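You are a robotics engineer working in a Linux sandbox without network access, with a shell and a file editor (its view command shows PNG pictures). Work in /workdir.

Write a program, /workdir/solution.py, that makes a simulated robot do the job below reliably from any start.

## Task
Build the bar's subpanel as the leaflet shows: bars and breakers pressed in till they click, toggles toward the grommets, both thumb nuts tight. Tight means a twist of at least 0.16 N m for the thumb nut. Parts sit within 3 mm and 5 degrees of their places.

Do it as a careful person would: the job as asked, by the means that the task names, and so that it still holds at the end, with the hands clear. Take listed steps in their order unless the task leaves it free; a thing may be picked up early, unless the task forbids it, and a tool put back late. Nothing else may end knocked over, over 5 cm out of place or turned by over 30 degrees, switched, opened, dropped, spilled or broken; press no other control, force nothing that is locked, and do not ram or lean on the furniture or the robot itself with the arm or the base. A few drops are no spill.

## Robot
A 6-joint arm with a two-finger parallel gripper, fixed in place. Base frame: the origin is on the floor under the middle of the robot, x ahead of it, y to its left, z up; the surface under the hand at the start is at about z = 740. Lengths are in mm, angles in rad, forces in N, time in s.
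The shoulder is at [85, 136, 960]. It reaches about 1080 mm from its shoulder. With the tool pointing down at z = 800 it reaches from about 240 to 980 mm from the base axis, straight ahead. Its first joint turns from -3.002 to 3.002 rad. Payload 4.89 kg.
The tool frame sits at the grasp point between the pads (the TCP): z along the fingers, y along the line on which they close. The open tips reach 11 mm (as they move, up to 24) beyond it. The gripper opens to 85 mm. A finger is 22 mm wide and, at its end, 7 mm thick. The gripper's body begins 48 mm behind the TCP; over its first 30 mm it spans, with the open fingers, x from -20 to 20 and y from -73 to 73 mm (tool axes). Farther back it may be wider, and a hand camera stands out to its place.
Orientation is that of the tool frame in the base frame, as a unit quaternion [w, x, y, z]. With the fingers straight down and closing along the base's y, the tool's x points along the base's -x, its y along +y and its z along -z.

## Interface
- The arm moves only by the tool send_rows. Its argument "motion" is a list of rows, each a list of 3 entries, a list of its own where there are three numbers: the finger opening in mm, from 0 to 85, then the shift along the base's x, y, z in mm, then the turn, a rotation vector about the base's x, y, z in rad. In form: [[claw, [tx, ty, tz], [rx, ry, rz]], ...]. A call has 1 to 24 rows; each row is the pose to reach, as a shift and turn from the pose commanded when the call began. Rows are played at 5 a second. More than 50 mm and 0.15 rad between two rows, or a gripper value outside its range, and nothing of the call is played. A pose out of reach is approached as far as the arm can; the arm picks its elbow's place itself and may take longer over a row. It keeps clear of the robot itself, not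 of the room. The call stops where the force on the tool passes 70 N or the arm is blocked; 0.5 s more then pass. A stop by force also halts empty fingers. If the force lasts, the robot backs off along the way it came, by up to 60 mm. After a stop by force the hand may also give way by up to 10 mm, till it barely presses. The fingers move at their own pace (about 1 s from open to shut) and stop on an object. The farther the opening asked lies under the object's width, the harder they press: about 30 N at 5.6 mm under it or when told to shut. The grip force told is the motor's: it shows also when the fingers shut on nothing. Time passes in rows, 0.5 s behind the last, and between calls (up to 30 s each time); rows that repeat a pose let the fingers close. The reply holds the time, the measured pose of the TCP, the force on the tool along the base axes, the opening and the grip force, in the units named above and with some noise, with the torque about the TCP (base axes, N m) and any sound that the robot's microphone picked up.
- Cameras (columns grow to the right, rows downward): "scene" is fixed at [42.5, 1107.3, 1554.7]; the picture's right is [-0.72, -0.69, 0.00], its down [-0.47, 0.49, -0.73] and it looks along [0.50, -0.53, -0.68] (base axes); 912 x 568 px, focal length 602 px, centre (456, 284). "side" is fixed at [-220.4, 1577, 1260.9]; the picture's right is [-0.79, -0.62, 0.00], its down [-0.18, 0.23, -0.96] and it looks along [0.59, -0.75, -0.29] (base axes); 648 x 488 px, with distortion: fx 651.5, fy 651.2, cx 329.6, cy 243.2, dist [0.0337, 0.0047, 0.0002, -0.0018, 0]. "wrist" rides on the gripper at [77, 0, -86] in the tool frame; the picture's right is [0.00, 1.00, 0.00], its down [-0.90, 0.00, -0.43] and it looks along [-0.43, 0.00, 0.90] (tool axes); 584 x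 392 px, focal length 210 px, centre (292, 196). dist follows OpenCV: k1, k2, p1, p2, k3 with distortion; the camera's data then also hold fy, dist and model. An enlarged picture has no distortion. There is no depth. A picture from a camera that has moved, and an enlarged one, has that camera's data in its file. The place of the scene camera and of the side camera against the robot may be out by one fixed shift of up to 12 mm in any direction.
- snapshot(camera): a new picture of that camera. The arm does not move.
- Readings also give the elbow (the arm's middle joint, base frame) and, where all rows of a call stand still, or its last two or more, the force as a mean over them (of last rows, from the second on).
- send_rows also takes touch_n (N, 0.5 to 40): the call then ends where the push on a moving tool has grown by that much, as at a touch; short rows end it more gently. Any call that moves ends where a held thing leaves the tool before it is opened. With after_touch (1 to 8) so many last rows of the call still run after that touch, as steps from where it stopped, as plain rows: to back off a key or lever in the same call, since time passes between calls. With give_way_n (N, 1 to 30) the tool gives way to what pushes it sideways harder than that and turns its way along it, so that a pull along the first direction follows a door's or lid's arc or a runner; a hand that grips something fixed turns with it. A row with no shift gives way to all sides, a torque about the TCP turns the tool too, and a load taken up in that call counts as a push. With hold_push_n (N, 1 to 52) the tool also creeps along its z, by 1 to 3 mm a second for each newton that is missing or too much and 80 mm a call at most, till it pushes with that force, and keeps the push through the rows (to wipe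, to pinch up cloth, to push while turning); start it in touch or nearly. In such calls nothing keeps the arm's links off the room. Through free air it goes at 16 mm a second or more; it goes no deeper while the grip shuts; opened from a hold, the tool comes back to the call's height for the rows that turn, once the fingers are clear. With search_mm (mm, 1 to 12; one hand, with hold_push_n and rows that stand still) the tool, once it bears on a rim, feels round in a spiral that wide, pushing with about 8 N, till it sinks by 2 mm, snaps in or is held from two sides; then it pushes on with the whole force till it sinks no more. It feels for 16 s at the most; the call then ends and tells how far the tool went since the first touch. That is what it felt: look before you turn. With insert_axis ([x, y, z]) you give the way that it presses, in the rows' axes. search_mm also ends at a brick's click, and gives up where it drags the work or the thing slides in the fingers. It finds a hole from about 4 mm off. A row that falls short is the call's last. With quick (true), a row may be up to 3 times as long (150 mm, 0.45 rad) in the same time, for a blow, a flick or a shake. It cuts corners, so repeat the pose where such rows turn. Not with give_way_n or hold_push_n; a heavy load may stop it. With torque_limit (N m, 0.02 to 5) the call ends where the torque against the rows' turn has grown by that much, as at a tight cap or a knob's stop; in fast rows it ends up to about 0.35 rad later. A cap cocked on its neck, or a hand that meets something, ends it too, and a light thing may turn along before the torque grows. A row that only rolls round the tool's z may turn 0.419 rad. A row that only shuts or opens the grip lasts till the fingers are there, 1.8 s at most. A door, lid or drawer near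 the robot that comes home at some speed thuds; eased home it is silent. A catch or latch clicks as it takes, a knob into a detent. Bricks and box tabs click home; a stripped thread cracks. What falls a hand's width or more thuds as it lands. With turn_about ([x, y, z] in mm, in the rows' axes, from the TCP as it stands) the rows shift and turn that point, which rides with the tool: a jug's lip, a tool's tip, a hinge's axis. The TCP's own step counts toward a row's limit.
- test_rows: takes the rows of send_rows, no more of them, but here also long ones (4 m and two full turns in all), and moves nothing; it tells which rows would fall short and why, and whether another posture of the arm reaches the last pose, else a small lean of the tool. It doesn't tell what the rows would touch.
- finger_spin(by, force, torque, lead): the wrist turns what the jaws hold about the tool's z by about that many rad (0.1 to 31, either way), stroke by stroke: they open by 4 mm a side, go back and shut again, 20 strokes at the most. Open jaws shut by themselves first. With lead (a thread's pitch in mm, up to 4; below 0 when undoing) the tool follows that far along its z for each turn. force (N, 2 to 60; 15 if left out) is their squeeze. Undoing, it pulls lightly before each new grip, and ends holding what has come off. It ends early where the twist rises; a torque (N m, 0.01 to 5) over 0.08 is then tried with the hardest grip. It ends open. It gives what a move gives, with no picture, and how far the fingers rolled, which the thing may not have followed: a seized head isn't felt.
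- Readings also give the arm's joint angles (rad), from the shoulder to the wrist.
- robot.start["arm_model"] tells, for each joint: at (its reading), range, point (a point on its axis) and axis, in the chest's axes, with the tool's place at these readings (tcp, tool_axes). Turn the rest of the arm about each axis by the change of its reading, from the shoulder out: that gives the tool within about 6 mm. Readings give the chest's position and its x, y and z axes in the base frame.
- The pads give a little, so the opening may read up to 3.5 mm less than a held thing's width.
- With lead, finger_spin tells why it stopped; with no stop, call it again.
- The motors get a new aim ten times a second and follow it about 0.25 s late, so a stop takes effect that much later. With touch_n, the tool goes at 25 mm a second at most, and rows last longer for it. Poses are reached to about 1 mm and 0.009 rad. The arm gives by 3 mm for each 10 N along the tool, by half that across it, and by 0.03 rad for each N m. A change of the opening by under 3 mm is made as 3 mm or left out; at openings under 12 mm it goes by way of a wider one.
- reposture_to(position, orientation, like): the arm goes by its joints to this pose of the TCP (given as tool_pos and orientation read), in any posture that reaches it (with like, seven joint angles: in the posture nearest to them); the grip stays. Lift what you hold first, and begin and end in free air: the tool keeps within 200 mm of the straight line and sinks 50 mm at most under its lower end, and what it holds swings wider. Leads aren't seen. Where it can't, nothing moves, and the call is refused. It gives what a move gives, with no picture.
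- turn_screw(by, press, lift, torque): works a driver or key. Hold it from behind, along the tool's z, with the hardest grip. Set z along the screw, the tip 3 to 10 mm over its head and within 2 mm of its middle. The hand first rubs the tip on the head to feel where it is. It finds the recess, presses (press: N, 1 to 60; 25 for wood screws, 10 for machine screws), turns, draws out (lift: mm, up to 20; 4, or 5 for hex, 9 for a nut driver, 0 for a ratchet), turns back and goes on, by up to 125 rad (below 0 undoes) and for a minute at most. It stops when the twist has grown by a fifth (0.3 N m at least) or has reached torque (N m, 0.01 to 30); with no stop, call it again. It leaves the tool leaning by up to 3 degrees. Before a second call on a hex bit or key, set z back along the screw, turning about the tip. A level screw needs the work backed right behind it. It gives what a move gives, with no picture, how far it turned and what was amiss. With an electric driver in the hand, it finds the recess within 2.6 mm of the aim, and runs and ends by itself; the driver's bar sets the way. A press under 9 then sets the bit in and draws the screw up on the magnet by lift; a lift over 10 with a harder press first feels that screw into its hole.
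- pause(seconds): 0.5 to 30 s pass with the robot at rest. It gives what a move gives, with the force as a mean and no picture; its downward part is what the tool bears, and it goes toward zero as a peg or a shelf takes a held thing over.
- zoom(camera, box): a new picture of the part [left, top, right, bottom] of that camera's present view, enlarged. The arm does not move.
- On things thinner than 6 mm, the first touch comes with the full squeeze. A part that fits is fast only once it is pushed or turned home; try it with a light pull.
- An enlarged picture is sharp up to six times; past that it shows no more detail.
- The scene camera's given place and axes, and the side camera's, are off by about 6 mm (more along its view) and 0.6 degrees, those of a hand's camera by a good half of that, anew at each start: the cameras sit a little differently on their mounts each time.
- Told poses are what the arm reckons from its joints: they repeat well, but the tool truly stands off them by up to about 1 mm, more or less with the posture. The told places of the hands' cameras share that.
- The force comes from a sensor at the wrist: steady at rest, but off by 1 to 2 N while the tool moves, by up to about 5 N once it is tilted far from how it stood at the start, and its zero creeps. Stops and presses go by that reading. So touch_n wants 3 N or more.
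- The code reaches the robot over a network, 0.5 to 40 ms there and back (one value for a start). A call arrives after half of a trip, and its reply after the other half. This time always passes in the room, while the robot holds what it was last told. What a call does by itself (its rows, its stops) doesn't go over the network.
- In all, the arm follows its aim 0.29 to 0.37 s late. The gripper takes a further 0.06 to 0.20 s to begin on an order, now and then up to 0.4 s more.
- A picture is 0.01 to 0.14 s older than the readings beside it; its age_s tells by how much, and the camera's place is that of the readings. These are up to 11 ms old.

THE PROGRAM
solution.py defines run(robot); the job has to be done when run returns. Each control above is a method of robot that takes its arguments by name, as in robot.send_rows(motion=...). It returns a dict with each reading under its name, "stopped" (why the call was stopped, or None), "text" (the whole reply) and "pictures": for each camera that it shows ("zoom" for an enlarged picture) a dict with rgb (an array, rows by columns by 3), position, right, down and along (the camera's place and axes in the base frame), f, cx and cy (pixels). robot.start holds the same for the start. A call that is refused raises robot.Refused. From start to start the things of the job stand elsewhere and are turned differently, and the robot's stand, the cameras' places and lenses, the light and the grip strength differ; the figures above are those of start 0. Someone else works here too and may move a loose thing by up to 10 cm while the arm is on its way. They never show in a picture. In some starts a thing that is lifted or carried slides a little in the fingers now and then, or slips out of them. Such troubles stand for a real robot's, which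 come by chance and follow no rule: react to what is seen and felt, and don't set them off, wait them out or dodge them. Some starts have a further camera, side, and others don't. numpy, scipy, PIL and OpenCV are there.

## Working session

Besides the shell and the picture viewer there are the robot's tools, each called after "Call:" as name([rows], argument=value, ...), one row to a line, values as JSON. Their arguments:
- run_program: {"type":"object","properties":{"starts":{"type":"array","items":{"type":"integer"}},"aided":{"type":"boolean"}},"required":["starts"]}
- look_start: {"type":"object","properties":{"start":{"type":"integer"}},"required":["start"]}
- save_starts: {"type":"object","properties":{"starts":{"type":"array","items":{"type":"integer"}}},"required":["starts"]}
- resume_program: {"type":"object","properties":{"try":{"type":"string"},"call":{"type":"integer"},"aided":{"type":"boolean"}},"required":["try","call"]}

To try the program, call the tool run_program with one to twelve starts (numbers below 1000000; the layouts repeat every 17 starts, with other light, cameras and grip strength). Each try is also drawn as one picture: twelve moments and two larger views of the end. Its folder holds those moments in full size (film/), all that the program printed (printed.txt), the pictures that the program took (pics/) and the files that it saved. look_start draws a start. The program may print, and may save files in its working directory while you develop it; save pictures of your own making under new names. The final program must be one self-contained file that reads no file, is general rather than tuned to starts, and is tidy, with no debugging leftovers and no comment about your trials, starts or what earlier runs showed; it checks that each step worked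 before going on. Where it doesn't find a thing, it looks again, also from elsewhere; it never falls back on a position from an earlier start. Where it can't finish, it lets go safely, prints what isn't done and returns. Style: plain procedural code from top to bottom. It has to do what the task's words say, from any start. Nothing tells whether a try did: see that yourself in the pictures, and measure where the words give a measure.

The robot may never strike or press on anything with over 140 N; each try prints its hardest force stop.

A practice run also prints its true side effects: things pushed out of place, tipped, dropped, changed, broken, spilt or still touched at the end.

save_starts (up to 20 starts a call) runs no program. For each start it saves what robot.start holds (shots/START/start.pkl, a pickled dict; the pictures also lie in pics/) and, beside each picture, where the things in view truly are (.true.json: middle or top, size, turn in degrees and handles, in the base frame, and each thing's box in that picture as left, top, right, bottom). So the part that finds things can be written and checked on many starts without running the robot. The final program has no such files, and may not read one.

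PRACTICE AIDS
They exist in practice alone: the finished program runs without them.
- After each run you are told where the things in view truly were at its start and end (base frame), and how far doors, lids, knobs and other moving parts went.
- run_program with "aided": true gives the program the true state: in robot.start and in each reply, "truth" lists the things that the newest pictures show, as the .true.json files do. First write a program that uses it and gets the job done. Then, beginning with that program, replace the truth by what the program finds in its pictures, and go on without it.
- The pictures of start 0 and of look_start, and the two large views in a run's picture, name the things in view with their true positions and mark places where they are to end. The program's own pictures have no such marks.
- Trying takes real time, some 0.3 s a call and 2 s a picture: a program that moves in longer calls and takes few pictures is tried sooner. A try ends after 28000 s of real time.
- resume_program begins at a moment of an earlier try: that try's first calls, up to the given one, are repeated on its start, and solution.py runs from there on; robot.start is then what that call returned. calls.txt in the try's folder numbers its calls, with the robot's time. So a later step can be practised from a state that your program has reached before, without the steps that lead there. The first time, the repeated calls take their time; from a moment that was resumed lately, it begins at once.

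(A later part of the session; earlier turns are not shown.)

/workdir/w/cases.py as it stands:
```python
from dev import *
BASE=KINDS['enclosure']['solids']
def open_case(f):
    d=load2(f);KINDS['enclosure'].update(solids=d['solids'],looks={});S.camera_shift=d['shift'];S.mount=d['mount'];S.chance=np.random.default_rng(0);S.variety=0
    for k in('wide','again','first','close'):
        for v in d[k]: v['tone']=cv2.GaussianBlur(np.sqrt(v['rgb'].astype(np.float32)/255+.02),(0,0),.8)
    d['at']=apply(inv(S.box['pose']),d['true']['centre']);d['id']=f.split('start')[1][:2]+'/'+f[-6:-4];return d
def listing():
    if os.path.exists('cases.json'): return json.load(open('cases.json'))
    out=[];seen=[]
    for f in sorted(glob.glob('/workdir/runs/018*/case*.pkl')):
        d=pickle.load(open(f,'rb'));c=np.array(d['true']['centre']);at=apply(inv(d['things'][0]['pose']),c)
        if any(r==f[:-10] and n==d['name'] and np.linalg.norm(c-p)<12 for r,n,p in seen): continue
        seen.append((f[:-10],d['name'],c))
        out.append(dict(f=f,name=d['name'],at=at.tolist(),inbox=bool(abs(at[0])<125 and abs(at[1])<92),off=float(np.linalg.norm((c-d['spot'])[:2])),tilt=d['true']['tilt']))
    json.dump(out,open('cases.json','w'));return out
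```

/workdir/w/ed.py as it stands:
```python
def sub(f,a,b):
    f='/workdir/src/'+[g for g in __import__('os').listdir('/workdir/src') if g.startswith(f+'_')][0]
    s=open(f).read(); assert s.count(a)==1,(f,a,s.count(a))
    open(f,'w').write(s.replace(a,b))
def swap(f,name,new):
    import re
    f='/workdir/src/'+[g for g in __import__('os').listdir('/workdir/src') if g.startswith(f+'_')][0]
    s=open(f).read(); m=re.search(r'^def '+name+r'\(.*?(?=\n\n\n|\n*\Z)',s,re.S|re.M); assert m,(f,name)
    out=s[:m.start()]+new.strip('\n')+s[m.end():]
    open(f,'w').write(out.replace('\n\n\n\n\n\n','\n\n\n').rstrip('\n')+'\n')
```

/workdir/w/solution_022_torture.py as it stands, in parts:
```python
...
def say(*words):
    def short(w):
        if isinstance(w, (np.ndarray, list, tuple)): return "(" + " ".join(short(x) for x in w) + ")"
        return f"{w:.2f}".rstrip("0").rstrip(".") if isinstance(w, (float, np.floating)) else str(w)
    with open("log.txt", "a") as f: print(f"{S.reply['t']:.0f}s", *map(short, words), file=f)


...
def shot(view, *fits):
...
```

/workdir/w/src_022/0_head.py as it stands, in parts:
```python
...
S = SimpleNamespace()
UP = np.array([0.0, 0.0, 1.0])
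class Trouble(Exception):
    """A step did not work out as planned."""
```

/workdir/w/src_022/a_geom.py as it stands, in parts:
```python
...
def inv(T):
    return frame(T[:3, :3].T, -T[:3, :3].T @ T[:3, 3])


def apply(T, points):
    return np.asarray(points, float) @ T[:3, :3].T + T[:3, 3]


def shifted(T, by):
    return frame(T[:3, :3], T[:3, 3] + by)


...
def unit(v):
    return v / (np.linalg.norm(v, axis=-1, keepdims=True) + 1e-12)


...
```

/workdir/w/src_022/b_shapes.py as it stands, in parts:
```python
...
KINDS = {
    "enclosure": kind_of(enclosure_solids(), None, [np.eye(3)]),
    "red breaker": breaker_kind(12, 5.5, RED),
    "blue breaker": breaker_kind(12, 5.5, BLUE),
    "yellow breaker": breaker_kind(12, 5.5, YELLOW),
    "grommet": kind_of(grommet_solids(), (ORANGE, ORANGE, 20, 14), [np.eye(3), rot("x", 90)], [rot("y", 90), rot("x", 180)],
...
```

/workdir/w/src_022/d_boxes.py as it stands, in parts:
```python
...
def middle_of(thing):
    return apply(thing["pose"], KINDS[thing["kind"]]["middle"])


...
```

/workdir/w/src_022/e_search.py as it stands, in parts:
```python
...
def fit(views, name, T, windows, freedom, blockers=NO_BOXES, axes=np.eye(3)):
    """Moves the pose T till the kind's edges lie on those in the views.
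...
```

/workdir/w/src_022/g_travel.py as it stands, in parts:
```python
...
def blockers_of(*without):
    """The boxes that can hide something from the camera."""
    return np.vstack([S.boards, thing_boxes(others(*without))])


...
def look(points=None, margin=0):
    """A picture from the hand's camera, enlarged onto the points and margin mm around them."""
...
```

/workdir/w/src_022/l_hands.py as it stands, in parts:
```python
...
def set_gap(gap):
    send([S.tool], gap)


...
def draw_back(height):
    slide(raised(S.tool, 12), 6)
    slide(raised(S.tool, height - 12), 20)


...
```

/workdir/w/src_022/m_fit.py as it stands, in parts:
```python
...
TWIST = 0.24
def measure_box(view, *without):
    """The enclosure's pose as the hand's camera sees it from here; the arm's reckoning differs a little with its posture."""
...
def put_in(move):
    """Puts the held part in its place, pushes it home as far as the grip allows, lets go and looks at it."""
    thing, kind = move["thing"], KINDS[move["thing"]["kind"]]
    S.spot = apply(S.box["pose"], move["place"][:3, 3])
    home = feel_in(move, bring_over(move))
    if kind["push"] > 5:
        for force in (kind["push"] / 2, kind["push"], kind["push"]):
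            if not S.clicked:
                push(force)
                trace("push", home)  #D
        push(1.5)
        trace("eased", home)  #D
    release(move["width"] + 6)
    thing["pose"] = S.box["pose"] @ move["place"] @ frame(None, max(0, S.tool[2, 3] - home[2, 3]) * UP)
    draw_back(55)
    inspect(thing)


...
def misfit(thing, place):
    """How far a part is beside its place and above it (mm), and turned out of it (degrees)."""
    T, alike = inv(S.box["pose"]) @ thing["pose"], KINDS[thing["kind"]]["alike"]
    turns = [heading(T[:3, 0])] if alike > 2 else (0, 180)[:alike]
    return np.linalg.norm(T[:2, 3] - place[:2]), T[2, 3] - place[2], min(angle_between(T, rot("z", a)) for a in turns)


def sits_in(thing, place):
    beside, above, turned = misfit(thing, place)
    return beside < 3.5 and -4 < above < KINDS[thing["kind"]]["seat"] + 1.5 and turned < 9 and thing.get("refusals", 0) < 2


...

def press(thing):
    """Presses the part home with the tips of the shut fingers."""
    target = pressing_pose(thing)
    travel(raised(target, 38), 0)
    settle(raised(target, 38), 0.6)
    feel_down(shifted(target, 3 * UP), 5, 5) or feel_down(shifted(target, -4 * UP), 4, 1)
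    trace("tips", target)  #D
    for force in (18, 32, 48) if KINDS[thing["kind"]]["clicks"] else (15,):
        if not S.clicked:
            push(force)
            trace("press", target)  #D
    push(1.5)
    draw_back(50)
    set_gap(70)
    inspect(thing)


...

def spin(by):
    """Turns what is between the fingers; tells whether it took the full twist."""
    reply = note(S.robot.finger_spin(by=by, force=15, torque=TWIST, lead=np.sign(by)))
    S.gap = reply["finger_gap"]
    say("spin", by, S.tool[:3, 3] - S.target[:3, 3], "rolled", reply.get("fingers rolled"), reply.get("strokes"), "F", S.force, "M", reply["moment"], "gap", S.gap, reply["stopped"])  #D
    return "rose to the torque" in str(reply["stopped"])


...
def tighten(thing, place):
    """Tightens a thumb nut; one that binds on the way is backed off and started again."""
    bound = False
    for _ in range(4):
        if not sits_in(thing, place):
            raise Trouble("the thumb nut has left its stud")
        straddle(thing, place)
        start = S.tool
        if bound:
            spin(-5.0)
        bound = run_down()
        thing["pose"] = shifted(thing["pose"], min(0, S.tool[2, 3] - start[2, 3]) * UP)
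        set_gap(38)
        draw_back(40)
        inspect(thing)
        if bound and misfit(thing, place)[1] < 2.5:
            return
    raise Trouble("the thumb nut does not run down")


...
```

```bash
cd /workdir && cat src/e_search.py && grep -h "inspect thumb" runs/02[012]_*/log.txt | awk '{print $5,$6,$7,$8,$9}' | tr -d '()' | awk '{printf "%s %s %s %s | ", $1,$2,$3,$4; if (NR%4==0) print ""}'
```

```text
# ---------------------------------------------------------------- exact poses from edges


def edge_terms(view, kind, T, window, blockers):
    """The kind's visible edge points at pose T, each with the picture's edge next to it; those in glare count little."""
    eye = apply(inv(T), view["pose"][:3, 3])
    points, tangents, _, contrast, _ = seen_edges(kind["solids"], eye, T[2, :3], np.clip(kind["radius"] / 22, 1.2, 5))
    world = apply(T, points)
    keep = in_picture(view, project(view, world))
    keep[keep] = ~hidden(view, world[keep], blockers)
    if keep.sum() < 6:
        return None
    *found, burnt = match_edges(view, world[keep], tangents[keep] @ T[:3, :3].T, contrast[keep], window)
    telling = ~burnt | (np.arange(len(burnt)) % 4 == 0)
    return (*(column[telling] for column in (points[keep], *found)), keep.mean())


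def edge_errors(view, T, terms):
    points, pixels, normal, _, scale, _ = terms
    return ((project(view, apply(T, points)) - pixels) * normal).sum(1) / scale


def edge_weights(terms, errors, window):
    return np.minimum(terms[3] / 0.04, 1) / (1 + (errors / (0.3 * window)) ** 2) ** 2


def fit(views, name, T, windows, freedom, blockers=NO_BOXES, axes=np.eye(3)):
    """Moves the pose T till the kind's edges lie on those in the views.

    freedom tells how far T may be out along (mm) and about (degrees) the given axes.
    Gives the pose, the share of the visible edges that were found, and the share that is visible.
    """
    kind = KINDS[name]
    pivot = frame(axes, apply(T, kind["middle"]))
    in_pivot = inv(pivot) @ T
    prior = np.diag(1 / (np.array(freedom, float) * np.repeat([1, np.pi / 180], 3) + 1e-6) ** 2)
    state, quality, visible = np.zeros(6), 0.0, 0.0
    for window in windows:
        T = nudged(pivot, state) @ in_pivot
        seen = [(v, terms) for v in views for terms in [edge_terms(v, kind, T, window, blockers)] if terms]
        if not seen:
            return T, 0.0, 0.0
        trials = [nudged(pivot, state + d) @ in_pivot for d in np.vstack([np.zeros(6), 1e-4 * np.eye(6)])]
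        errors, *moved = [np.concatenate([edge_errors(v, P, terms) for v, terms in seen]) for P in trials]
        J = (np.array(moved) - errors).T / 1e-4
        terms = [np.concatenate([t[k] for _, t in seen]) for k in range(5)]
        step = np.zeros(6)
        for _ in range(6):
            weights = edge_weights(terms, errors + J @ step, window) / max(0.7, window) ** 2
            step = -np.linalg.solve(J.T @ (J * weights[:, None]) + prior, J.T @ (weights * errors) + prior @ state)
        state = state + step
        near = np.abs(errors + J @ step) < 0.45 + 0.5 / terms[4]
        quality, visible = np.mean(near * np.minimum(terms[3] / 0.03, 1)), max(t[5] for _, t in seen)
    return nudged(pivot, state) @ in_pivot, quality, visible


# ---------------------------------------------------------------- finding things in pictures


def ramp(values, zero, one):
    return np.clip((values - zero) / (one - zero), 0, 1)


def paint_maps(view):
    """For each paint, how well each pixel suits it (0 to 255); the bright bench top serves as white."""
    if "paints" not in view:
        rgb = cv2.GaussianBlur(view["rgb"].astype(np.float32), (0, 0), 0.7)
        small = rgb[::4, ::4].reshape(-1, 3)
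        pale = small[small.min(1) >= np.percentile(small.min(1), 85)]
        hue, saturation, value = cv2.split(cv2.cvtColor(rgb / np.median(pale, 0).astype(np.float32), cv2.COLOR_RGB2HSV))
        vivid = ramp(saturation, 0.3, 0.5) * ramp(value * saturation, 0.08, 0.16)

        def tint(centre, width):
            return vivid * ramp(np.abs((hue - centre + 180) % 360 - 180), width + 8, width)

        maps = np.zeros((12,) + hue.shape, np.float32)
        maps[BLACK] = (1 - vivid) * ramp(value, 0.58, 0.38)
        maps[DIM] = (1 - vivid) * ramp(value, 0.8, 0.6)
        maps[GREY] = np.maximum((1 - vivid) * ramp(value, 0.15, 0.35) * ramp(value, 1.0, 0.85), 0.7 * ramp(rgb.min(2), 225, 245))
        maps[WHITE] = (1 - vivid) * ramp(value, 0.4, 0.7)
        maps[METAL] = np.maximum((1 - vivid) * ramp(value, 0.25, 0.45), tint(47, 12))
        maps[RED], maps[ORANGE], maps[YELLOW] = tint(356, 9), tint(21, 9), tint(50, 9)
        maps[BLUE] = tint(218, 12) * ramp(saturation, 0.45, 0.6)
        maps[BRASS] = np.maximum(tint(47, 12), 0.5 * ramp(value, 1.02, 1.12))
        maps[COPPER] = np.maximum(tint(28, 20), ramp(value, 0.9, 1.05))
        view["paints"] = (255 * maps).astype(np.uint8)
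    return view["paints"]


def painted(view, paint, pixels):
    return sample(paint_maps(view)[paint], pixels) * in_picture(view, pixels) / np.float32(255)


def feature_maps(view, shrink):
    """The paint maps and six maps of edges by direction, at 1 / shrink of the picture's size."""
    if shrink not in view:
        def reduced(image):
            return cv2.resize(image, None, fx=1 / shrink, fy=1 / shrink, interpolation=cv2.INTER_AREA)

        tone = reduced(view["tone"])
        gx, gy = (cv2.Sobel(tone, cv2.CV_32F, k, 1 - k, scale=0.25) for k in (1, 0))
        edges = []
        for a in np.radians(np.arange(0, 180, 30)):
            across = np.abs(gx * np.cos(a) + gy * np.sin(a)).max(2)
            along = np.abs(gy * np.cos(a) - gx * np.sin(a)).max(2)
            edge = np.maximum(across - along, 0).astype(np.float32)
            edges.append(cv2.GaussianBlur(255 * edge / (edge + 0.05), (0, 0), 0.7).astype(np.uint8))
        view[shrink] = np.stack([reduced(m) for m in paint_maps(view)] + edges)
    return view[shrink]


def appearance(kind, eye):
    """Sample points on the kind as seen from about eye: points, tangents, paints (0 on edges),
    groups (the paint, or 12 for points around it that should not have it) and each group's share in the score."""
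    offset = eye - kind["middle"]
    key = (*np.round(unit(offset) * 5).astype(int), int(round(2 * np.log2(np.linalg.norm(offset)))))
    if key not in kind["looks"]:
        solids, radius = kind["solids"], kind["radius"]
        toward = unit(np.array(key[:3]) + [0.011, 0.007, 0.003])
        eye = kind["middle"] + toward * 2 ** (key[3] / 2)
        edges, tangents, owners, _, outer = seen_edges(solids, eye, toward, radius / 7)
        edges, tangents, owners, outer = (a[::1 + len(edges) // 130] for a in (edges, tangents, owners, outer))
        across = unit(np.cross(toward, [0.6, 0.8, 0]))
        grid = np.stack(np.meshgrid(*[np.linspace(-radius, radius, 36)] * 2), -1).reshape(-1, 2)
        rays = unit(kind["middle"] + grid @ [across, np.cross(toward, across)] - eye)
        depth, which, _ = cast(solids, eye, rays)
        paints = np.where(which < 0, NOTHING, solids[which, 7]).astype(int)
        groups = [(edges, tangents, np.zeros(len(edges), int), np.zeros(len(edges), int))]
        for paint in np.unique(paints[paints > 0]):
            chosen = np.flatnonzero(paints == paint)
            chosen = chosen[np.linspace(0, len(chosen) - 1, min(len(chosen), 24)).astype(int)]
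            groups.append((eye + rays[chosen] * depth[chosen, None], rays[chosen], paints[chosen], paints[chosen]))
        shares = np.sqrt(np.bincount(paints, minlength=12))
        shares[0] = 0
        shares = 0.5 * shares / shares.sum()
        shares[0] = 0.5
        outer &= ~np.isin(solids[owners, 7], (WHITE, METAL, GREY))
        side = unit(np.cross(edges - eye, tangents))[outer]
        inward = cast(solids, eye, unit(edges[outer] + 0.5 * side - eye))[1] >= 0
        around = edges[outer] + np.where(inward, -1, 1)[:, None] * side * (1.5 + radius / 15)
        groups.append((around, side, solids[owners[outer], 7].astype(int), np.full(len(around), 12)))
        kind["looks"][key] = [np.concatenate(column) for column in zip(*groups)] + [shares]
    return kind["looks"][key]


def likeness(view, name, poses, shifts, step, blockers=NO_BOXES, alone=True):
    """How well the kind suits the picture at each pose, moved by each of the shifts (about step apart).

    A thing that stands alone should not have its own paints around it.
    """
    kind = KINDS[name]
    middle = apply(poses[0], kind["middle"])
    scale = view["f"] / max(30, apply(inv(view["pose"]), middle)[2])
    shrink = float(np.clip(2 ** (np.round(2 * np.log2(scale * step * 0.6)) / 2), 1, 16))
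    maps = feature_maps(view, shrink)
    height, width = maps.shape[1:]
    slide = np.rint((project(view, middle + shifts) - project(view, middle)) / shrink).astype(np.int32)
    scores = np.zeros((len(poses), len(shifts)))
    for k, T in enumerate(poses):
        points, tangents, paints, groups, shares = appearance(kind, apply(inv(T), view["pose"][:3, 3]))
        world = apply(T, points)
        pixels = project(view, world)
        along = project(view, world + tangents @ T[:3, :3].T) - pixels
        layer = np.where(paints > 0, paints, 12 + np.rint(np.arctan2(along[:, 0], -along[:, 1]) / np.pi * 6).astype(int) % 6)
        shown = in_picture(view, pixels, 0)
        if len(blockers):
            shown &= ~hidden(view, world, blockers)
        at = np.rint((pixels[shown] + 0.5) / shrink - 0.5).astype(np.int32)
        u, v = (np.clip(at[:, None, i] + slide[:, i], 0, size - 1) for i, size in enumerate((width, height)))
        member = (groups[shown] == np.arange(13)[:, None]).astype(np.float32)
        unseen = 0.1 * np.bincount(groups, minlength=13)[:, None] + 0.01
        means = (member @ maps[layer[shown, None], v, u] / 255 + 0.15 * unseen) / (member.sum(1, keepdims=True) + unseen)
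        scores[k] = np.exp(shares @ np.log(means[:12] + 0.03)) * (1 - 0.5 * alone * means[12])
    return scores


def on_level(view, pixels, z):
    rays = np.concatenate([(pixels - view["centre"]) / view["f"], np.ones(pixels.shape[:-1] + (1,))], -1) @ view["pose"][:3, :3].T
    return view["pose"][:3, 3] + rays * (z - view["pose"][2, 3]) / np.minimum(rays[..., 2:], -0.05)


def square(reach, step):
    line = np.arange(-round(reach / step), round(reach / step) + 1) * step
    return np.stack(np.meshgrid(line, line, [0.0]), -1).reshape(-1, 3)


def search(views, name, spot, reach, rests, step=None, blockers=NO_BOXES):
    """Tries the kind in each way of resting and at each turn within reach of a spot; gives (score, pose), best first."""
    kind = KINDS[name]
    step = step or np.clip(kind["radius"] / 13, 2, 9)
    shifts = square(reach, step)
    count = int(np.clip(np.pi * kind["radius"] / step, 18, 72))
    found = []
    for rest in rests:
        turns = np.arange(0, 360 / (kind["alike"] if abs(rest[2, 2]) > 0.99 else 1), 360 / count)
        poses = [frame(rot("z", a), spot) @ rest for a in turns]
        scores = np.mean([likeness(v, name, poses, shifts, step, blockers) for v in views], 0)
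        best = scores.max(1)
        peaks = np.flatnonzero((best >= np.roll(best, 1)) & (best >= np.roll(best, -1)))
        found += [(best[k], shifted(poses[k], shifts[scores[k].argmax()])) for k in peaks[np.argsort(-best[peaks])][:2]]
    return sorted(found, key=lambda f: -f[0])


def likely_spots(view, name, ground, blockers):
    """The places on a grid of bench points where the picture shows the paints that give the kind away."""
    kind = KINDS[name]
    inner, outer, height, width = kind["mark"]
    step = np.linalg.norm(ground[0, 1] - ground[0, 0])
    pixels = project(view, ground + height * UP)
    if inner == NOTHING:
        tone = sample(view["tone"], pixels).mean(2)
        ring = [ndimage.shift(tone, 4 / step * np.array([np.cos(a), np.sin(a)]), order=1, mode="nearest")
                for a in np.radians(np.arange(0, 360, 45))]
        core = ramp(np.min(ring, 0) - tone, 0.02, 0.15) * 8 * in_picture(view, pixels)
    else:
        core = painted(view, inner, pixels)
    around = (2.4 if outer == WHITE else 1.2) * kind["radius"]
    score = ndimage.uniform_filter(core, int(width / step) | 1)
    score *= ndimage.uniform_filter(painted(view, outer, pixels), int(around / step) | 1) ** (1 + (outer != WHITE)) + 0.01
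    score = ndimage.gaussian_filter(score, 0.2 * width / step)
    peaks = (score == ndimage.maximum_filter(score, int(min(kind["radius"], 40) / step) | 1)) & (score > 0.005)
    peaks[peaks] = ~hidden(view, ground[peaks] + height * UP, blockers)
    return list(zip(score[peaks], ground[peaks]))


def polish(views, name, T, step, blockers):
    """The best pose on a finer grid of shifts and turns around T."""
    kind = KINDS[name]
    middle, shifts = apply(T, kind["middle"]), square(3 * step, step)
    turns = np.arange(-3, 4) * np.degrees(1.3 * step / kind["radius"])
    poses = [frame(rot("z", a), middle) @ shifted(T, -middle) for a in turns]
    scores = np.mean([likeness(v, name, poses, shifts, step, blockers) for v in views], 0)
    k, m = np.unravel_index(scores.argmax(), scores.shape)
    return shifted(poses[k], shifts[m])


def refine(views, name, T, blockers=NO_BOXES, height=1.5, tilt=0.5):
    """From a rough resting pose to an exact one; gives the pose and how well it suits the views (0 to 1)."""
    step = np.clip(KINDS[name]["radius"] / 30, 1, 2.5)
    T = polish(views, name, T, step, blockers)
    tilt = max(tilt, 4 * (name == "thumb nut"))
    T, edges, visible = fit(views, name, T, [2.5 * step, 1.5 * step, 1.2], (5, 5, height, tilt, tilt, 8), blockers)
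    if name == "thumb nut" and abs(T[2, 2]) < 0.97:
        level = unit(np.cross(UP, T[:3, 2]))
        T = frame(np.column_stack([level, np.cross(T[:3, 2], level), T[:3, 2]]), T[:3, 3])
    colours = np.mean([likeness(v, name, [T], np.zeros((1, 3)), step, blockers) for v in views])
    return T, np.sqrt(edges * colours) * min(1, visible / 0.5)
0.88 -101.39 -0.29 66.42 | 0.86 -101.83 -0.54 59.61 | 0.88 102.62 0.51 66.92 | 0.92 103.19 -0.12 61.77 | 
0.93 102.34 0.19 57.57 | 0.97 -101.7 -0.2 64.74 | 0.91 -102 -0.17 58.76 | 0.92 102.61 0.48 66.03 | 
0.96 102.45 0.34 59.54 | 0.86 -101.27 -0.24 66.17 | 0.83 -101.65 -0.72 60.43 | 0.89 102.12 0.48 66.37 | 
0.96 103.22 0.05 61.32 | 0.97 103.43 -0.06 61.96 | 0.93 102.97 -0.21 61.01 | 0.95 102.72 -0.21 60.41 | 
0.86 -102.61 0.31 65.95 | 0.9 -102.76 0.24 60.52 | 0.9 -102.11 -0.23 57.91 | 0.87 103.01 0.55 67.27 | 
0.95 103 0.21 60.68 | 0.98 103.21 -0.16 61.35 | 0.97 103.3 -0.1 61.46 | 0.98 103.29 -0.17 61.55 | 
0.96 102.93 -0.13 60.45 | 0.87 -102.04 -0.29 63.88 | 0.91 -102.11 0.06 58.42 | 0.92 102.64 0.5 66.42 | 
0.98 102.76 0.2 60.46 | 0.93 -102.18 0.07 64.26 | 0.92 -101.83 -0.24 58.97 | 0.94 102.22 0.37 64.75 | 
0.97 102.19 0.31 58.58 | 0.91 -101.92 -0.05 64.53 | 0.88 -101.85 -0.17 59.02 | 0.91 102.29 0.34 65.13 | 
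0.97 102.51 0.43 59.76 | 0.77 -101.59 -0.17 65.27 | 0.81 -102.35 0.53 57.79 | 0.88 103.24 0.77 68.08 | 
0.93 103.55 0.34 62.24 | 0.95 103.68 0.1 62.52 | 0.96 103.78 -0.08 62.87 | 0.93 103.58 -0.06 62.32 | 
1 102.67 0.49 56.67 | 
```

```bash
cd /workdir && cat w/ed.py && grep -n "sits_in\|refusals\|inspect(\|open_gap" src/*.py | cut -c1-170 && cat src/k_plan.py
```

```text
def sub(f,a,b):
    f='/workdir/src/'+[g for g in __import__('os').listdir('/workdir/src') if g.startswith(f+'_')][0]
    s=open(f).read(); assert s.count(a)==1,(f,a,s.count(a))
    open(f,'w').write(s.replace(a,b))
def swap(f,name,new):
    import re
    f='/workdir/src/'+[g for g in __import__('os').listdir('/workdir/src') if g.startswith(f+'_')][0]
    s=open(f).read(); m=re.search(r'^def '+name+r'\(.*?(?=\n\n\n|\n*\Z)',s,re.S|re.M); assert m,(f,name)
    out=s[:m.start()]+new.strip('\n')+s[m.end():]
    open(f,'w').write(out.replace('\n\n\n\n\n\n','\n\n\n').rstrip('\n')+'\n')
src/k_plan.py:6:def open_gap(width):
src/k_plan.py:67:                    free = np.minimum(free, least_gaps(frame(None, lift) @ tools, hand_boxes(open_gap(grip["width"])), own, 1))
src/k_plan.py:107:    gaps = np.array([open_gap(g[0]["width"]) for g in grasps])
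src/k_plan.py:207:    room = room_for(tools, np.array([open_gap(m["width"]) for m in moves]), world, (0, 25))
src/l_hands.py:84:    say("take", thing["kind"], move["width"], quality, step_of(thing["pose"], T, np.eye(3), kind["middle"]), "lean", np.degrees(np.arccos(-S.tool[2, 2])
src/l_hands.py:119:    thing.update({"in hand": inv(S.tool) @ gripped, "width": width, "refusals": 0, "mishaps": 0})
src/l_hands.py:147:    for T, room in zip(tools, room_for(tools, np.full(len(tools), open_gap(move["width"])), obstacles(S.held))):
src/l_hands.py:167:    release(open_gap(width))
src/m_fit.py:82:    inspect(thing)
src/m_fit.py:85:def inspect(thing):
src/m_fit.py:105:def sits_in(thing, place):
src/m_fit.py:107:    return beside < 3.5 and -4 < above < KINDS[thing["kind"]]["seat"] + 1.5 and turned < 9 and thing.get("refusals", 0) < 2
src/m_fit.py:144:    inspect(thing)
src/m_fit.py:187:        if not sits_in(thing, place):
src/m_fit.py:197:        inspect(thing)
src/m_fit.py:207:    thing["refusals"] = thing.get("refusals", 0) + 1
src/o_job.py:26:        release(open_gap(thing["width"]))
src/o_job.py:66:                if sits_in(thing, place):
# ---------------------------------------------------------------- choosing how to take a part and where to put it

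SAFE_HEIGHT = 74  # no loose part stands higher


def open_gap(width):
    return min(85.0, width + 11)


def way_up(closing, up=UP):
    """The direction nearest to up in which fingers that close along this line can come and go."""
    return unit(up - (closing @ up)[..., None] * closing)


def hold_of(grip, z, tips):
    """For fingers along z with their tips at these offsets from the grip's centre: the share of a full hold, and its lever."""
    axis, (i, j) = grip["axis"], [k for k in range(3) if k != grip["axis"]]
    face = np.zeros((81, 3))
    face[:, [i, j]] = square(4, 1)[:, :2] / 4.5 * grip["half"][[i, j]]
    behind, aside = (((tips[:, None] - face) * way[..., None, :]).sum(-1) for way in (z, np.cross(np.eye(3)[axis], z)))
    touch = (behind > 0) & (behind < 30) & (np.abs(aside) < 11)
    area = 4 * grip["half"][i] * grip["half"][j]
    lever = np.linalg.norm(touch @ face / (touch.sum(1, keepdims=True) + 1e-9), axis=1)
    return np.minimum(1, touch.mean(1) * area / min(area, 330)), lever


def pad_choices(grip, z, floors):
    """Places of the finger tips for fingers that point along z, with how well they hold, best first."""
    axis = grip["axis"]
    x = np.cross(np.eye(3)[axis], z)
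    offsets = square(np.linalg.norm(np.delete(grip["half"], axis)) + 3, 1.5)
    tips = offsets[:, :1] * z + offsets[:, 1:2] * x
    for up, level in floors:
        tips = tips[(tips + grip["centre"]) @ up - 11 * abs(x @ up) - (grip["width"] / 2 + 12) * abs(up[axis]) >= level]
    share, lever = hold_of(grip, z, tips)
    merit = np.sqrt(share) - lever / 80 - np.abs(tips @ x) / 150 - np.abs(tips @ z) / 400
    order = np.argsort(-merit)
    order = order[share[order] > 0.22][:40]
    return grip["centre"] + tips[order], merit[order]


def grasps_of(name, ups, fitting):
    """The kind's grasps that work with each of these directions of the part up: (grip, tool in the part's frame, merit)."""
    kind = KINDS[name]
    key = (fitting, *np.round(np.ravel(ups) * 30).astype(int))
    if key in kind["grasps"]:
        return kind["grasps"][key]
    own, found = boxes_of(kind["solids"], frame()), []
    bottoms = [-resting(kind["solids"], np.array([up, up, up]))[2, 3] for up in ups]
    for grip in kind["grips"]:
        if (fitting and not grip["fits"]) or abs(ups[0][grip["axis"]]) > 0.72 or abs(ups[1][grip["axis"]]) > 0.15:
            continue
        floors = [(ups[0], bottoms[0] + 1.4), (ups[1], bottoms[1] + (-1.8 if name == "bar" and not fitting else 2))]
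        floors += [(UP, grip["floor"])] if grip["floor"] else []
        closing = np.eye(3)[grip["axis"]]
        for angle in np.arange(0, 360, 7.5):
            z = rot("xyz"[grip["axis"]], angle) @ np.roll(closing, 1)
            lean = max(np.degrees(np.arccos(np.clip(-z @ up, -1, 1))) for up in ups)
            if lean > (31 if fitting else 69):
                continue
            tips, merits = pad_choices(grip, z, floors)
            for y in (closing, -closing) if len(tips) else ():
                R = np.column_stack([np.cross(y, z), y, z])
                tools = np.array([frame(R, tip - z * tip_reach(grip["width"])) for tip in tips])
                free = least_gaps(tools, hand_boxes(grip["width"] + 2.4), own, 1)
                for lift in [0 * UP] + [way_up(closing, up) * height for up in ups for height in (12, 30)]:
                    free = np.minimum(free, least_gaps(frame(None, lift) @ tools, hand_boxes(open_gap(grip["width"])), own, 1))
                chosen = []
                for k in np.flatnonzero(free > 0.75):
                    if len(chosen) < 2 and np.linalg.norm(tips[chosen] - tips[k], axis=1).min(initial=9) > 4:
                        chosen.append(k)
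                found += [(grip, tools[k], merits[k] + grip["liking"] - lean / (40 if fitting else 150)) for k in chosen]
    if kind["alike"] > 2 and min(abs(up[2]) for up in ups) > 0.99:
        found = [(grip, frame(rot("z", a)) @ tool, merit) for grip, tool, merit in found for a in range(0, 180, 30)]
    kind["grasps"][key] = found
    return found


def room_for(tools, widths, world, lifts=(0, 14, 32, 60)):
    """The hand's clearance on its way down to each of the tool poses; far below zero for those out of reach."""
    room = np.where(reachable(tools, 2), 15.0, -99.0)
    for width in np.unique(widths):
        for lift in lifts:
            live = np.flatnonzero((widths == width) & (room > 0))
            if len(live):
                poses = tools[live]
                poses[:, :3, 3] += lift * way_up(poses[:, :3, 1])
                poses = pulled_in(poses)
                room[live] = np.minimum(room[live], np.where(reachable(poses), clearance(poses, width, world), -99))
    return room


def ease(tools, room, least):
    """A merit for tool poses with this much room: clear of things, and not at the end of the arm's ranges."""
    joints, beyond, _ = solve_arm(tools)
    slack = np.minimum(joints - S.limits[:, 0], S.limits[:, 1] - joints)[:, [0, 3, 4, 5]].min(1)
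    merit = np.sqrt(np.clip(room, 0, 12) / 12) + np.minimum(slack, 0.4) / 2 + np.minimum(-beyond, 20) / 100
    return np.where(room >= least, merit + S.chance.uniform(0, S.variety + 1e-6, len(room)), -np.inf)


def pick_choices(thing, pose, up, fitting, world):
    """The grasps with which the thing can be taken at this pose and turned that way up, best first."""
    grasps = grasps_of(thing["kind"], [pose[2, :3], up], fitting)
    if not grasps:
        return []
    tools = pose @ np.array([g[1] for g in grasps])
    gaps = np.array([open_gap(g[0]["width"]) for g in grasps])
    merits = ease(tools, room_for(tools, gaps, world), 3) + [g[2] for g in grasps]
    return [dict(thing=thing, grasp=grasps[k][1], skew=frame(), width=grasps[k][0]["width"], gap=gaps[k], merit=merits[k])
            for k in np.argsort(-merits) if merits[k] > -np.inf]


def trial_grasps(grip, trials):
    """Grasps from rows of: angle about the closing line, side of the camera, depth and side offset of the tips, two skews.

    Gives the tool in the part's frame, the turn that the shutting pads give the part, and the share of a full hold.
    """
    closing = np.eye(3)[grip["axis"]]
    z = Rotation.from_rotvec(trials[:, :1] * closing).apply(np.roll(closing, 1))
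    y = np.sign(trials[:, 1:2]) * closing
    x = np.cross(y, z)
    tips = trials[:, 2:3] * z + trials[:, 3:4] * x
    grasps, skews = np.tile(np.eye(4), (2, len(trials), 1, 1))
    grasps[:, :3] = np.stack([x, y, z, grip["centre"] + tips - z * tip_reach(grip["width"])], -1)
    skews[:, :3, :3] = Rotation.from_rotvec(trials[:, 4:5] * x + trials[:, 5:] * z).as_matrix()
    skews[:, :3, 3] = grip["centre"] - skews[:, :3, :3] @ grip["centre"]
    return grasps, skews, hold_of(grip, z, tips)[0]


def narrow_picks(thing, world):
    """For a part in a tight corner: each grip's grasp with the most room, sought among shallow and slightly skew ones too."""
    own, picks = boxes_of(KINDS[thing["kind"]]["solids"], frame()), []
    for grip in KINDS[thing["kind"]]["grips"]:
        width, gap, reach = grip["width"], min(85, grip["width"] + 7), np.delete(grip["half"], grip["axis"]).max() + 6
        span = np.array([np.pi, 1, reach, reach, 0.15, 0.15])
        trials, best = S.chance.uniform(-span, span, (4000, 6)), None
        for spread in 0.75 ** np.arange(8):
            grasps, skews, share = trial_grasps(grip, trials)
            tools = thing["pose"] @ skews @ grasps
            live = np.flatnonzero((tools[:, 2, 2] < -0.4) & (np.abs(tools[:, 2, 1]) < 0.72) & (share > 0.22))
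            live = live[lowest(placed(hand_boxes(width)[:2], tools[live])).min(1) > S.bench + 1.4]
            for poses, opening in ((grasps, width + 2.4), (skews @ grasps, gap)):
                live = live[least_gaps(poses[live], hand_boxes(opening), own, 1.5) > 0.75 + 0.7 * (opening == gap)] if len(live) else live
            if not len(live):
                break
            room = room_for(tools[live], np.full(len(live), gap), world)
            merits = np.minimum(room, 4) + 4 * np.sqrt(share[live]) - 6 * np.linalg.norm(trials[live, 4:], axis=1)
            k = merits.argmax()
            if room[k] > 0.8:
                best = dict(thing=thing, grasp=grasps[live[k]], skew=skews[live[k]], width=width, gap=gap, merit=merits[k] / 4)
            leaders = trials[live[np.argsort(-merits)[:20]]]
            steps = S.chance.normal(size=(12 * len(leaders), 6)) * spread * [0.1, 0, 2, 2, 0.05, 0.05]
            trials = np.clip(np.vstack([leaders, np.repeat(leaders, 12, 0) + steps]), -span - [9, 0, 0, 0, 0, 0], span + [9, 0, 0, 0, 0, 0])
        picks += [best] if best else []
    return picks


def plan_fitting(thing, pose, place, world):
    """The best way to take the upright thing at this pose to its place in the enclosure."""
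    kind = KINDS[thing["kind"]]
    picks = pick_choices(thing, pose, UP, True, world)[:60] if pose[2, 2] > 0.85 else []
    moves = [dict(pick, place=frame(rot("z", a), place)) for pick in picks for a in np.arange(kind["alike"]) * 360 / kind["alike"]]
    if not moves:
        return None
    tools = S.box["pose"] @ np.array([m["place"] @ m["grasp"] for m in moves])
    room = room_for(tools, np.array([min(85, m["width"] + 6) for m in moves]), world)
    room[~reachable(frame(None, kind["hover"] * UP) @ tools, 3)] = -99
    merits = ease(tools, room, 0.5) + [m["merit"] for m in moves]
    return moves[merits.argmax()] if merits.max() > -np.inf else None


def free_spots(thing, world, shunned=None):
    """A few spots on the bench with much room round them, well within reach, and best not beyond the enclosure."""
    centre = S.box["pose"][:3, 3]
    points = ground_grid(centre, 700, 12).reshape(-1, 3)
    inside = np.array([cv2.pointPolygonTest(S.free_bench, p[:2].tolist(), True) for p in points])
    points, inside = points[inside > 8], inside[inside > 8]
    room = room_around(points + 8 * UP, world) - (0.75 if thing["kind"] != "cover" else 0.85) * KINDS[thing["kind"]]["radius"]
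    radius = np.linalg.norm((points - S.base)[:, :2], axis=1)
    ways = np.linspace(middle_of(thing), points, 12)[1:]
    beyond = (np.abs(apply(inv(S.box["pose"]), ways)[..., :2]) < [125, 90]).all(-1).any(0)
    merit = np.minimum(room, 60) + np.minimum(inside, 50) / 4 - 20 * beyond
    merit -= np.maximum(radius - 720, 0) / 5 + np.maximum(450 - radius, 0) / 5
    merit[room < 8] = -np.inf
    if shunned is not None:
        merit[np.linalg.norm((points - shunned)[:, :2], axis=1) < 150] = -np.inf
    spots = []
    while len(spots) < 6 and merit.max() > -np.inf:
        spots.append(points[merit.argmax()])
        merit[np.linalg.norm(points - spots[-1], axis=1) < 45] = -np.inf
    return spots


def plan_settings(thing, pose, rest, world, shunned=None):
    """Ways to take the thing at this pose and set it down on the bench in this rest, best first."""
    picks = pick_choices(thing, pose, rest[2, :3], False, world)
    return settings_for(thing, picks[:4] + picks[4::1 + len(picks) // 8], rest, world, shunned)


def settings_for(thing, picks, rest, world, shunned=None):
    """Ways to set the thing down in this rest when it is held in one of these ways, best first."""
    spots = free_spots(thing, world, shunned) if picks else []
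    moves = [dict(pick, down=frame(rot("z", a), spot) @ rest) for pick in picks for spot in spots for a in range(0, 360, 20)]
    if not moves:
        return []
    tools = np.array([m["down"] @ m["grasp"] for m in moves])
    room = room_for(tools, np.array([open_gap(m["width"]) for m in moves]), world, (0, 25))
    around = least_gaps(np.array([m["down"] for m in moves]), boxes_of(KINDS[thing["kind"]]["solids"], frame()), world, 40)
    merits = ease(tools, np.minimum(room, around - 4), 4) + [m["merit"] for m in moves] + around / 100
    return [moves[k] for k in np.argsort(-merits) if merits[k] > -np.inf]


def rests_from(thing, pose):
    """The ways in which the thing may be set down: upright, or as it lies, or on a side."""
    kind = KINDS[thing["kind"]]
    rests = [resting(kind["solids"], (rest @ frame(rot("z", a)))[:3, :3])
             for rest in [frame()] + kind["usual"] + kind["unusual"] for a in (0, 180)[:kind["alike"]]]
    rests = [rests[0], max(rests, key=lambda r: r[2, :3] @ pose[2, :3])] + rests[:(1 + len(kind["usual"])) * min(2, kind["alike"])]
    return [r for k, r in enumerate(rests) if all(r[2, :3] @ earlier[2, :3] < 0.98 for earlier in rests[:k])]


def plan_moves(thing, pose, place, world, stops):
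    """The first move of a way to the thing's place with so many stops on the bench; None if there is none."""
    if stops == 0:
        return plan_fitting(thing, pose, place, world)
    for rest in rests_from(thing, pose)[:1 if stops == 1 else None]:
        moves = plan_settings(thing, pose, rest, world)
        for move in moves[:3] + moves[3::1 + len(moves) // 8]:
            if plan_moves(thing, move["down"], place, world, stops - 1):
                return move
    return None


def plan_fetching(thing, world, shunned=None):
    """A move that gets the thing out of a tight corner and onto a free spot; None if there is none."""
    picks = narrow_picks(thing, world)
    for rest in rests_from(thing, thing["pose"]):
        level = [pick for pick in picks if abs(rest[2, :3] @ pick["grasp"][:3, 1]) < 0.2 and rest[2, :3] @ pick["grasp"][:3, 2] < -0.35]
        moves = settings_for(thing, level, rest, world, shunned)
        if moves:
            return moves[0]
    return None


def plan_directly(thing, place, world):
    """The first move of the shortest way to the thing's place with roomy grasps; None if there is none."""
    return next((move for stops in range(3) for move in [plan_moves(thing, thing["pose"], place, world, stops)] if move), None)


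def moves_away(thing, shunned):
    """A few moves that take the thing to different spots, none of them near the shunned one."""
    world, spots = obstacles(thing), np.zeros((0, 3))
    for rest in rests_from(thing, thing["pose"])[1::-1]:
        for move in plan_settings(thing, thing["pose"], rest, world, shunned):
            if len(spots) < 3 and np.linalg.norm(spots - move["down"][:3, 3], axis=1).min(initial=99) > 60:
                spots = np.vstack([spots, move["down"][:3, 3]])
                yield move
    if not len(spots):
        yield from filter(None, [plan_fetching(thing, world, shunned)])


def plan_clearing(thing, planner):
    """A move that takes a loose neighbour away so that the planner finds a way for the thing; None if there is none."""
    loose = [t for t in others(thing) if not t["placed"] and t["kind"] != "cover"]
    loose = sorted(loose, key=lambda t: np.linalg.norm(middle_of(t) - middle_of(thing)))[:4]
    for group in [[t] for t in loose] + [loose[:count] for count in range(2, len(loose) + 1)]:
        world = obstacles(thing, *group)
        for neighbour in group if planner(world) else ():
            for move in moves_away(neighbour, middle_of(thing)):
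                if planner(np.vstack([world, thing_boxes([dict(neighbour, pose=move["down"])])])):
                    return move
    return None


def plan(candidates, place):
    """The next move toward getting one of these parts to its place; narrow grasps come last."""
    for stops in range(3):
        for thing in candidates:
            move = plan_moves(thing, thing["pose"], place, obstacles(thing), stops)
            if move:
                return move
    for thing in candidates:
        move = (plan_clearing(thing, lambda world: plan_directly(thing, place, world)) or plan_fetching(thing, obstacles(thing))
                or plan_clearing(thing, lambda world: narrow_picks(thing, world)))
        if move:
            return move
    raise Trouble("there is no room to take the " + candidates[0]["kind"])
```

```bash
cd /workdir && grep -n -E "DROP|TROUBLE|take grommet|shut|closely|seek|recheck|TWIN" runs/022_start112/log.txt | tail -62 | head -30 | cut -c1-240; cat w/torture2.py; cat w/mock.py | head -60
```

```text
105:570s shut 44 34.4 (0.25 -0.27 0.46)
119:619s shut 72 34.3 (-0.66 -0.35 1.26)
123:657s shut 44 34.7 (0 0.92 0.48)
139:718s shut 72 34 (-0.2 0.6 2.12)
143:763s shut 44 34.3 (1.07 1 0.23)
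147:792s shut 44 35 (-0.14 0.17 -0.01)
161:840s shut 72 34 (-0.38 -2.3 1.04)
165:875s shut 44 34.3 (0.16 0.41 0.95)
166:881s DROP red breaker (120.45 -6.66 123.7)
167:886s TROUBLE the red breaker slipped out of the fingers (550.4 -509.6 925.5) (123.99 -5.52 185.85) gap 0 None
169:911s seek red breaker ((0.73 (169.27 15.76 12.77)))
171:925s shut 72 34.8 (-0.96 -1.44 1.32)
175:954s shut 44 34.4 (0.44 0.26 0.67)
187:998s take grommet 15.8 0.88 (0.6 -0.1 0 0 0 1.1) lean 0.34 
188:1003s shut 16 34.6 (-0.09 0.52 0.17)
205:1061s take grommet 15.8 0.86 (-0.1 -0.4 -0 -0 -0 -0.6) lean 9.39 narrow
206:1070s shut 16 34.5 (0.11 -0.33 0.61)
209:1097s take grommet 15.8 0.88 (-0 -0.5 0 0 -0 0.2) lean 0.36 
210:1106s shut 16 35.1 (-0.11 0.16 -0.31)
211:1116s DROP grommet (106.45 -40.01 88.5)
212:1121s TROUBLE the grommet slipped out of the fingers (567.4 -474.6 878.8) (106.92 -40.48 139.15) gap 0 None
214:1146s seek grommet ((0.7 (63.83 -66.27 15.72)))
215:1156s take grommet 29 0.71 (1.1 -0.3 0 -0 0 0.3) lean 1.49 narrow
216:1163s shut 32 34.8 (0.43 0.29 -0.04)
217:1164s TROUBLE the fingers missed the grommet (610.3 -456.6 783.6) (63.98 -58.4 43.95) gap 36 None
218:1188s recheck grommet 0.6
219:1206s take grommet 29 0.64 (-2.1 0.6 0 -0 0 -0.3) lean 2.45 narrow
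220:1215s shut 32 35 (0.13 0.43 0.08)
221:1216s TROUBLE the fingers missed the grommet (609 -455.9 784.6) (65.28 -59.1 44.95) gap 36 None
222:1243s recheck grommet 0.65


DROPPED, CASES = set(), [0]
_bring_over = bring_over
RNG = np.random.default_rng(int(time.time() * 1000) % 100000 + __import__("os").getpid())


def bring_over(move):
    key = tuple(move["place"][:3, 3].round())
    fresh = key not in DROPPED
    DROPPED.add(key)
    if fresh and RNG.random() < 0.25 and CASES[0] < 3:
        CASES[0] += 1
        thing, kind = S.held, KINDS[S.held["kind"]]
        T = raised(S.box["pose"] @ move["place"] @ inv(thing["in hand"]), kind["hover"])
        way = route(S.tool, T, thing["width"], obstacles(thing), load_boxes(), 8)
        at = apply(inv(S.box["pose"]), (np.array(way) @ thing["in hand"] @ np.r_[kind["middle"], 1])[:, :3])
        ok = np.flatnonzero((np.abs(at[:, 0]) < 122) & (np.abs(at[:, 1]) < 88))
        far = np.linalg.norm(at[ok, :2] - at[-1, :2], axis=1) > 4
        k = RNG.choice(ok, p=(far + 0.15) / (far + 0.15).sum())
        follow(way[:k + 1][::-1][::3][::-1])
        say("DROP", thing["kind"], at[k])
        S.held = None
        set_gap(open_gap(thing["width"]))
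        note(S.robot.pause(seconds=1))
        slide(raised(S.tool, 30))
        S.held = thing
        set_gap(0)
    return _bring_over(move)


"""runs the recovery code offline with a perfect arm and stored pictures"""
from cases import *
import dev
exec(open('dbg.py').read().replace('with open("log.txt", "a") as f: print(f"{S.reply[\'t\']:.0f}s", *map(short, words), file=f)','print(*map(short,words))').replace('cv2.imwrite(f"s{SHOTS[0]:03d}_{S.reply[\'t\']:.0f}.jpg"','cv2.imwrite("mock.jpg"'),dev.__dict__)
class Robot:
    class Refused(Exception): pass
    width=0;declines=0
    def rep(s,T,gap):
        q=Rotation.from_matrix(T[:3,:3]).as_quat()
        return {'t':0,'orientation':[q[3],*q[:3]],'tool_pos':T[:3,3].tolist(),'ft_force':[0,0,0],'finger_gap':max(gap,s.width),'finger_force':25*(gap<=s.width),'stopped':None,'text':'','joint angles':[0]*7}
    def send_rows(s,motion,**k):
        assert 1<=len(motion)<=24
        M=np.array([[0]*6]+[[*r[1],*r[2]] for r in motion]);assert np.linalg.norm(np.diff(M[:,:3],axis=0),axis=1).max()<50
        g,p,r=motion[-1]
        if s.declines and len(motion)>8: s.declines-=1;g,p,r=motion[len(motion)//2]
        return s.rep(frame(Rotation.from_rotvec(r).as_matrix()@S.tool[:3,:3],S.tool[:3,3]+p),g)
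    def pause(s,seconds): return s.rep(S.tool,S.gap)
d=open_case(f'/workdir/runs/018_start{sys.argv[1][:2]}/case{sys.argv[1][3:]}.pkl');S.robot=Robot();S.held=None;S.gap=85.
thing=lost_things()[0];thing['pose']=frame(None,apply(S.box['pose'],[250,-100,0]));S.tool=d['wide'][0]['tool']
queue=[d['first'][0]]+d['wide']+[d['again'][0]]+d['close']*9
dev.look=lambda *a:queue.pop(0)
S.robot.declines=1
before=overview();thing['pose']=None
look_again(d['spot'],d['place'],before)
print('found',middle_of(thing)-d['true']['centre'])
m=next_move([thing],d['place']);S.robot.width=m['width']
dev.look=lambda *a:d['close'][0]
print(check_from_above(m));take(m)
dev.measure_held=lambda v:None
set_down(m);print('ok')
take(next_move([thing],d['place']));S.spot=S.tool[:3,3];free_hand();withdraw();print('done')
```

```bash
cd /workdir/w && python3 - <<'E'
from ed import *
sub('l','''    set_gap(0)
    thing.update({"in hand"''','''    set_gap(0)
    if "down" in move and 2 < S.reply["finger_gap"] - width < 5:
        move["width"] = width = S.reply["finger_gap"]
    thing.update({"in hand"''')
swap('m','inspect','''
def inspect(thing, place):
    """Measures, from where the hand is, how a part sits in the enclosure.

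    One picture tells direction better than distance, so a thumb nut is taken to be where the line of sight passes its stud.
    """
    view = look(middle_of(thing), np.clip(KINDS[thing["kind"]]["radius"] + 20, 70, 130))
    to_box = S.box["pose"] @ inv(measure_box(view))
    T, quality, _ = max((fit([view], thing["kind"], shifted(inv(to_box) @ thing["pose"], z * UP), [3, 2, 1.3, 0.9], (3, 3, 5, 3, 3, 3),
                             blockers_of(thing)) for z in (0, -4, 4)), key=lambda f: f[1])
    shot(view, (thing["kind"], T))  #D
    say("inspect", thing["kind"], quality, apply(inv(S.box["pose"]), (to_box @ T)[:3, 3]), np.degrees(np.arccos(T[2, 2])))  #D
    if quality < 0.55:
        raise Trouble("the " + thing["kind"] + " is not seen in its place")
    thing["pose"] = to_box @ T
    if thing["kind"] == "thumb nut":
        sight, aside = unit(middle_of(thing) - view["pose"][:3, 3]), apply(S.box["pose"], place) - middle_of(thing)
        thing["pose"] = shifted(thing["pose"], sight * np.clip(aside[:2] @ sight[:2] / (sight[:2] @ sight[:2] + 0.01), -6, 6))
        say("on stud", apply(inv(S.box["pose"]), thing["pose"][:3, 3]), sight)  #D
''')
sub('m','''    draw_back(55)
    inspect(thing)''','''    draw_back(55)
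    inspect(thing, move["place"][:3, 3])''')
sub('m','def press(thing):','def press(thing, place):')
sub('m','''    set_gap(70)
    inspect(thing)''','''    set_gap(70)
    inspect(thing, place)''')
sub('m','        press(thing)\n','        press(thing, place)\n')
sub('m','''        draw_back(40)
        inspect(thing)
        if bound and misfit(thing, place)[1] < 2.5:
            return
''','''        draw_back(40)
        thing["refusals"] *= not bound
        inspect(thing, place)
        if bound and misfit(thing, place)[1] < 2.5:
            return
''')
sub('m',' and turned < 9 and thing.get("refusals", 0) < 2',' and turned < 9')
sub('o','if sits_in(thing, place):','if sits_in(thing, place) and thing.get("refusals", 0) < 2:')
sub('m','def spin(by):','def spin(by, twist=TWIST):')
sub('m','force=15, torque=TWIST,','force=15, torque=twist,')
sub('m','spin(-5.0)','spin(-5.0, 2 * TWIST)')
E
cd .. && grep -n -B14 -A6 "met something before" runs/022_start73/log.txt | cut -c1-220 | head -90
```

```text
54-488s recheck blue breaker 0.83
55-488s recheck grommet 0.52
56-488s recheck bar 0.64
57-488s seek bar ((0.62 (38.81 -65.16 8.12)))
58-499s changed (((36.26 -65.86) 0.44))
59-521s closely bar (36.26 -65.86 40) ((0.78 (39.26 -66.39 11.33) 178.82) (0.78 (39.26 -66.32 11.35) 179.31))
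60-564s take bar 53.6 0.83 (0 0.3 0.2 -0.1 0 0.1) lean 12.67 narrow
61-572s shut 54.5 40.2 (1.12 -0.64 -0.28)
62-578s held 0.82 (0.1 -0.7 -0.1 -0.8 2.3 0.9)
63-585s down True -0.84 (0.7 -0.9 0.1) 54.5
64-601s take bar 53.6 0.77 (0.1 1.3 -0 0.1 0 -2.7) lean 37.54 
65-611s shut 54 41.4 (-0.71 0.19 0.34)
66-621s held 0.8 (-2 0.7 1.9 0 -0.7 -0)
67-628s down False 24.65 (0.1 -1.4 1.4) 54
68:628s TROUBLE the bar met something before it reached the bench (506.1 -326.5 787.7) (219.81 -187.4 46.99) gap 54 None
69-631s held 0.79 (-0.7 -0 0.1 -0 0.2 0)
70-638s down False 20.99 (0.3 -1.2 1) 54
71:638s TROUBLE the bar met something before it reached the bench (507.5 -326.4 784.7) (218.42 -187.51 43.99) gap 54 None
72-658s held 0.83 (-0.2 0 -0.1 0.1 -1.5 -0.1)
73-665s down True -1.73 (-1 0.3 1.5) 54
74-695s recheck grommet 0.52
75-695s recheck main breaker 0.68
76-695s recheck thumb nut 0.53
77-695s recheck bar 0.53
```

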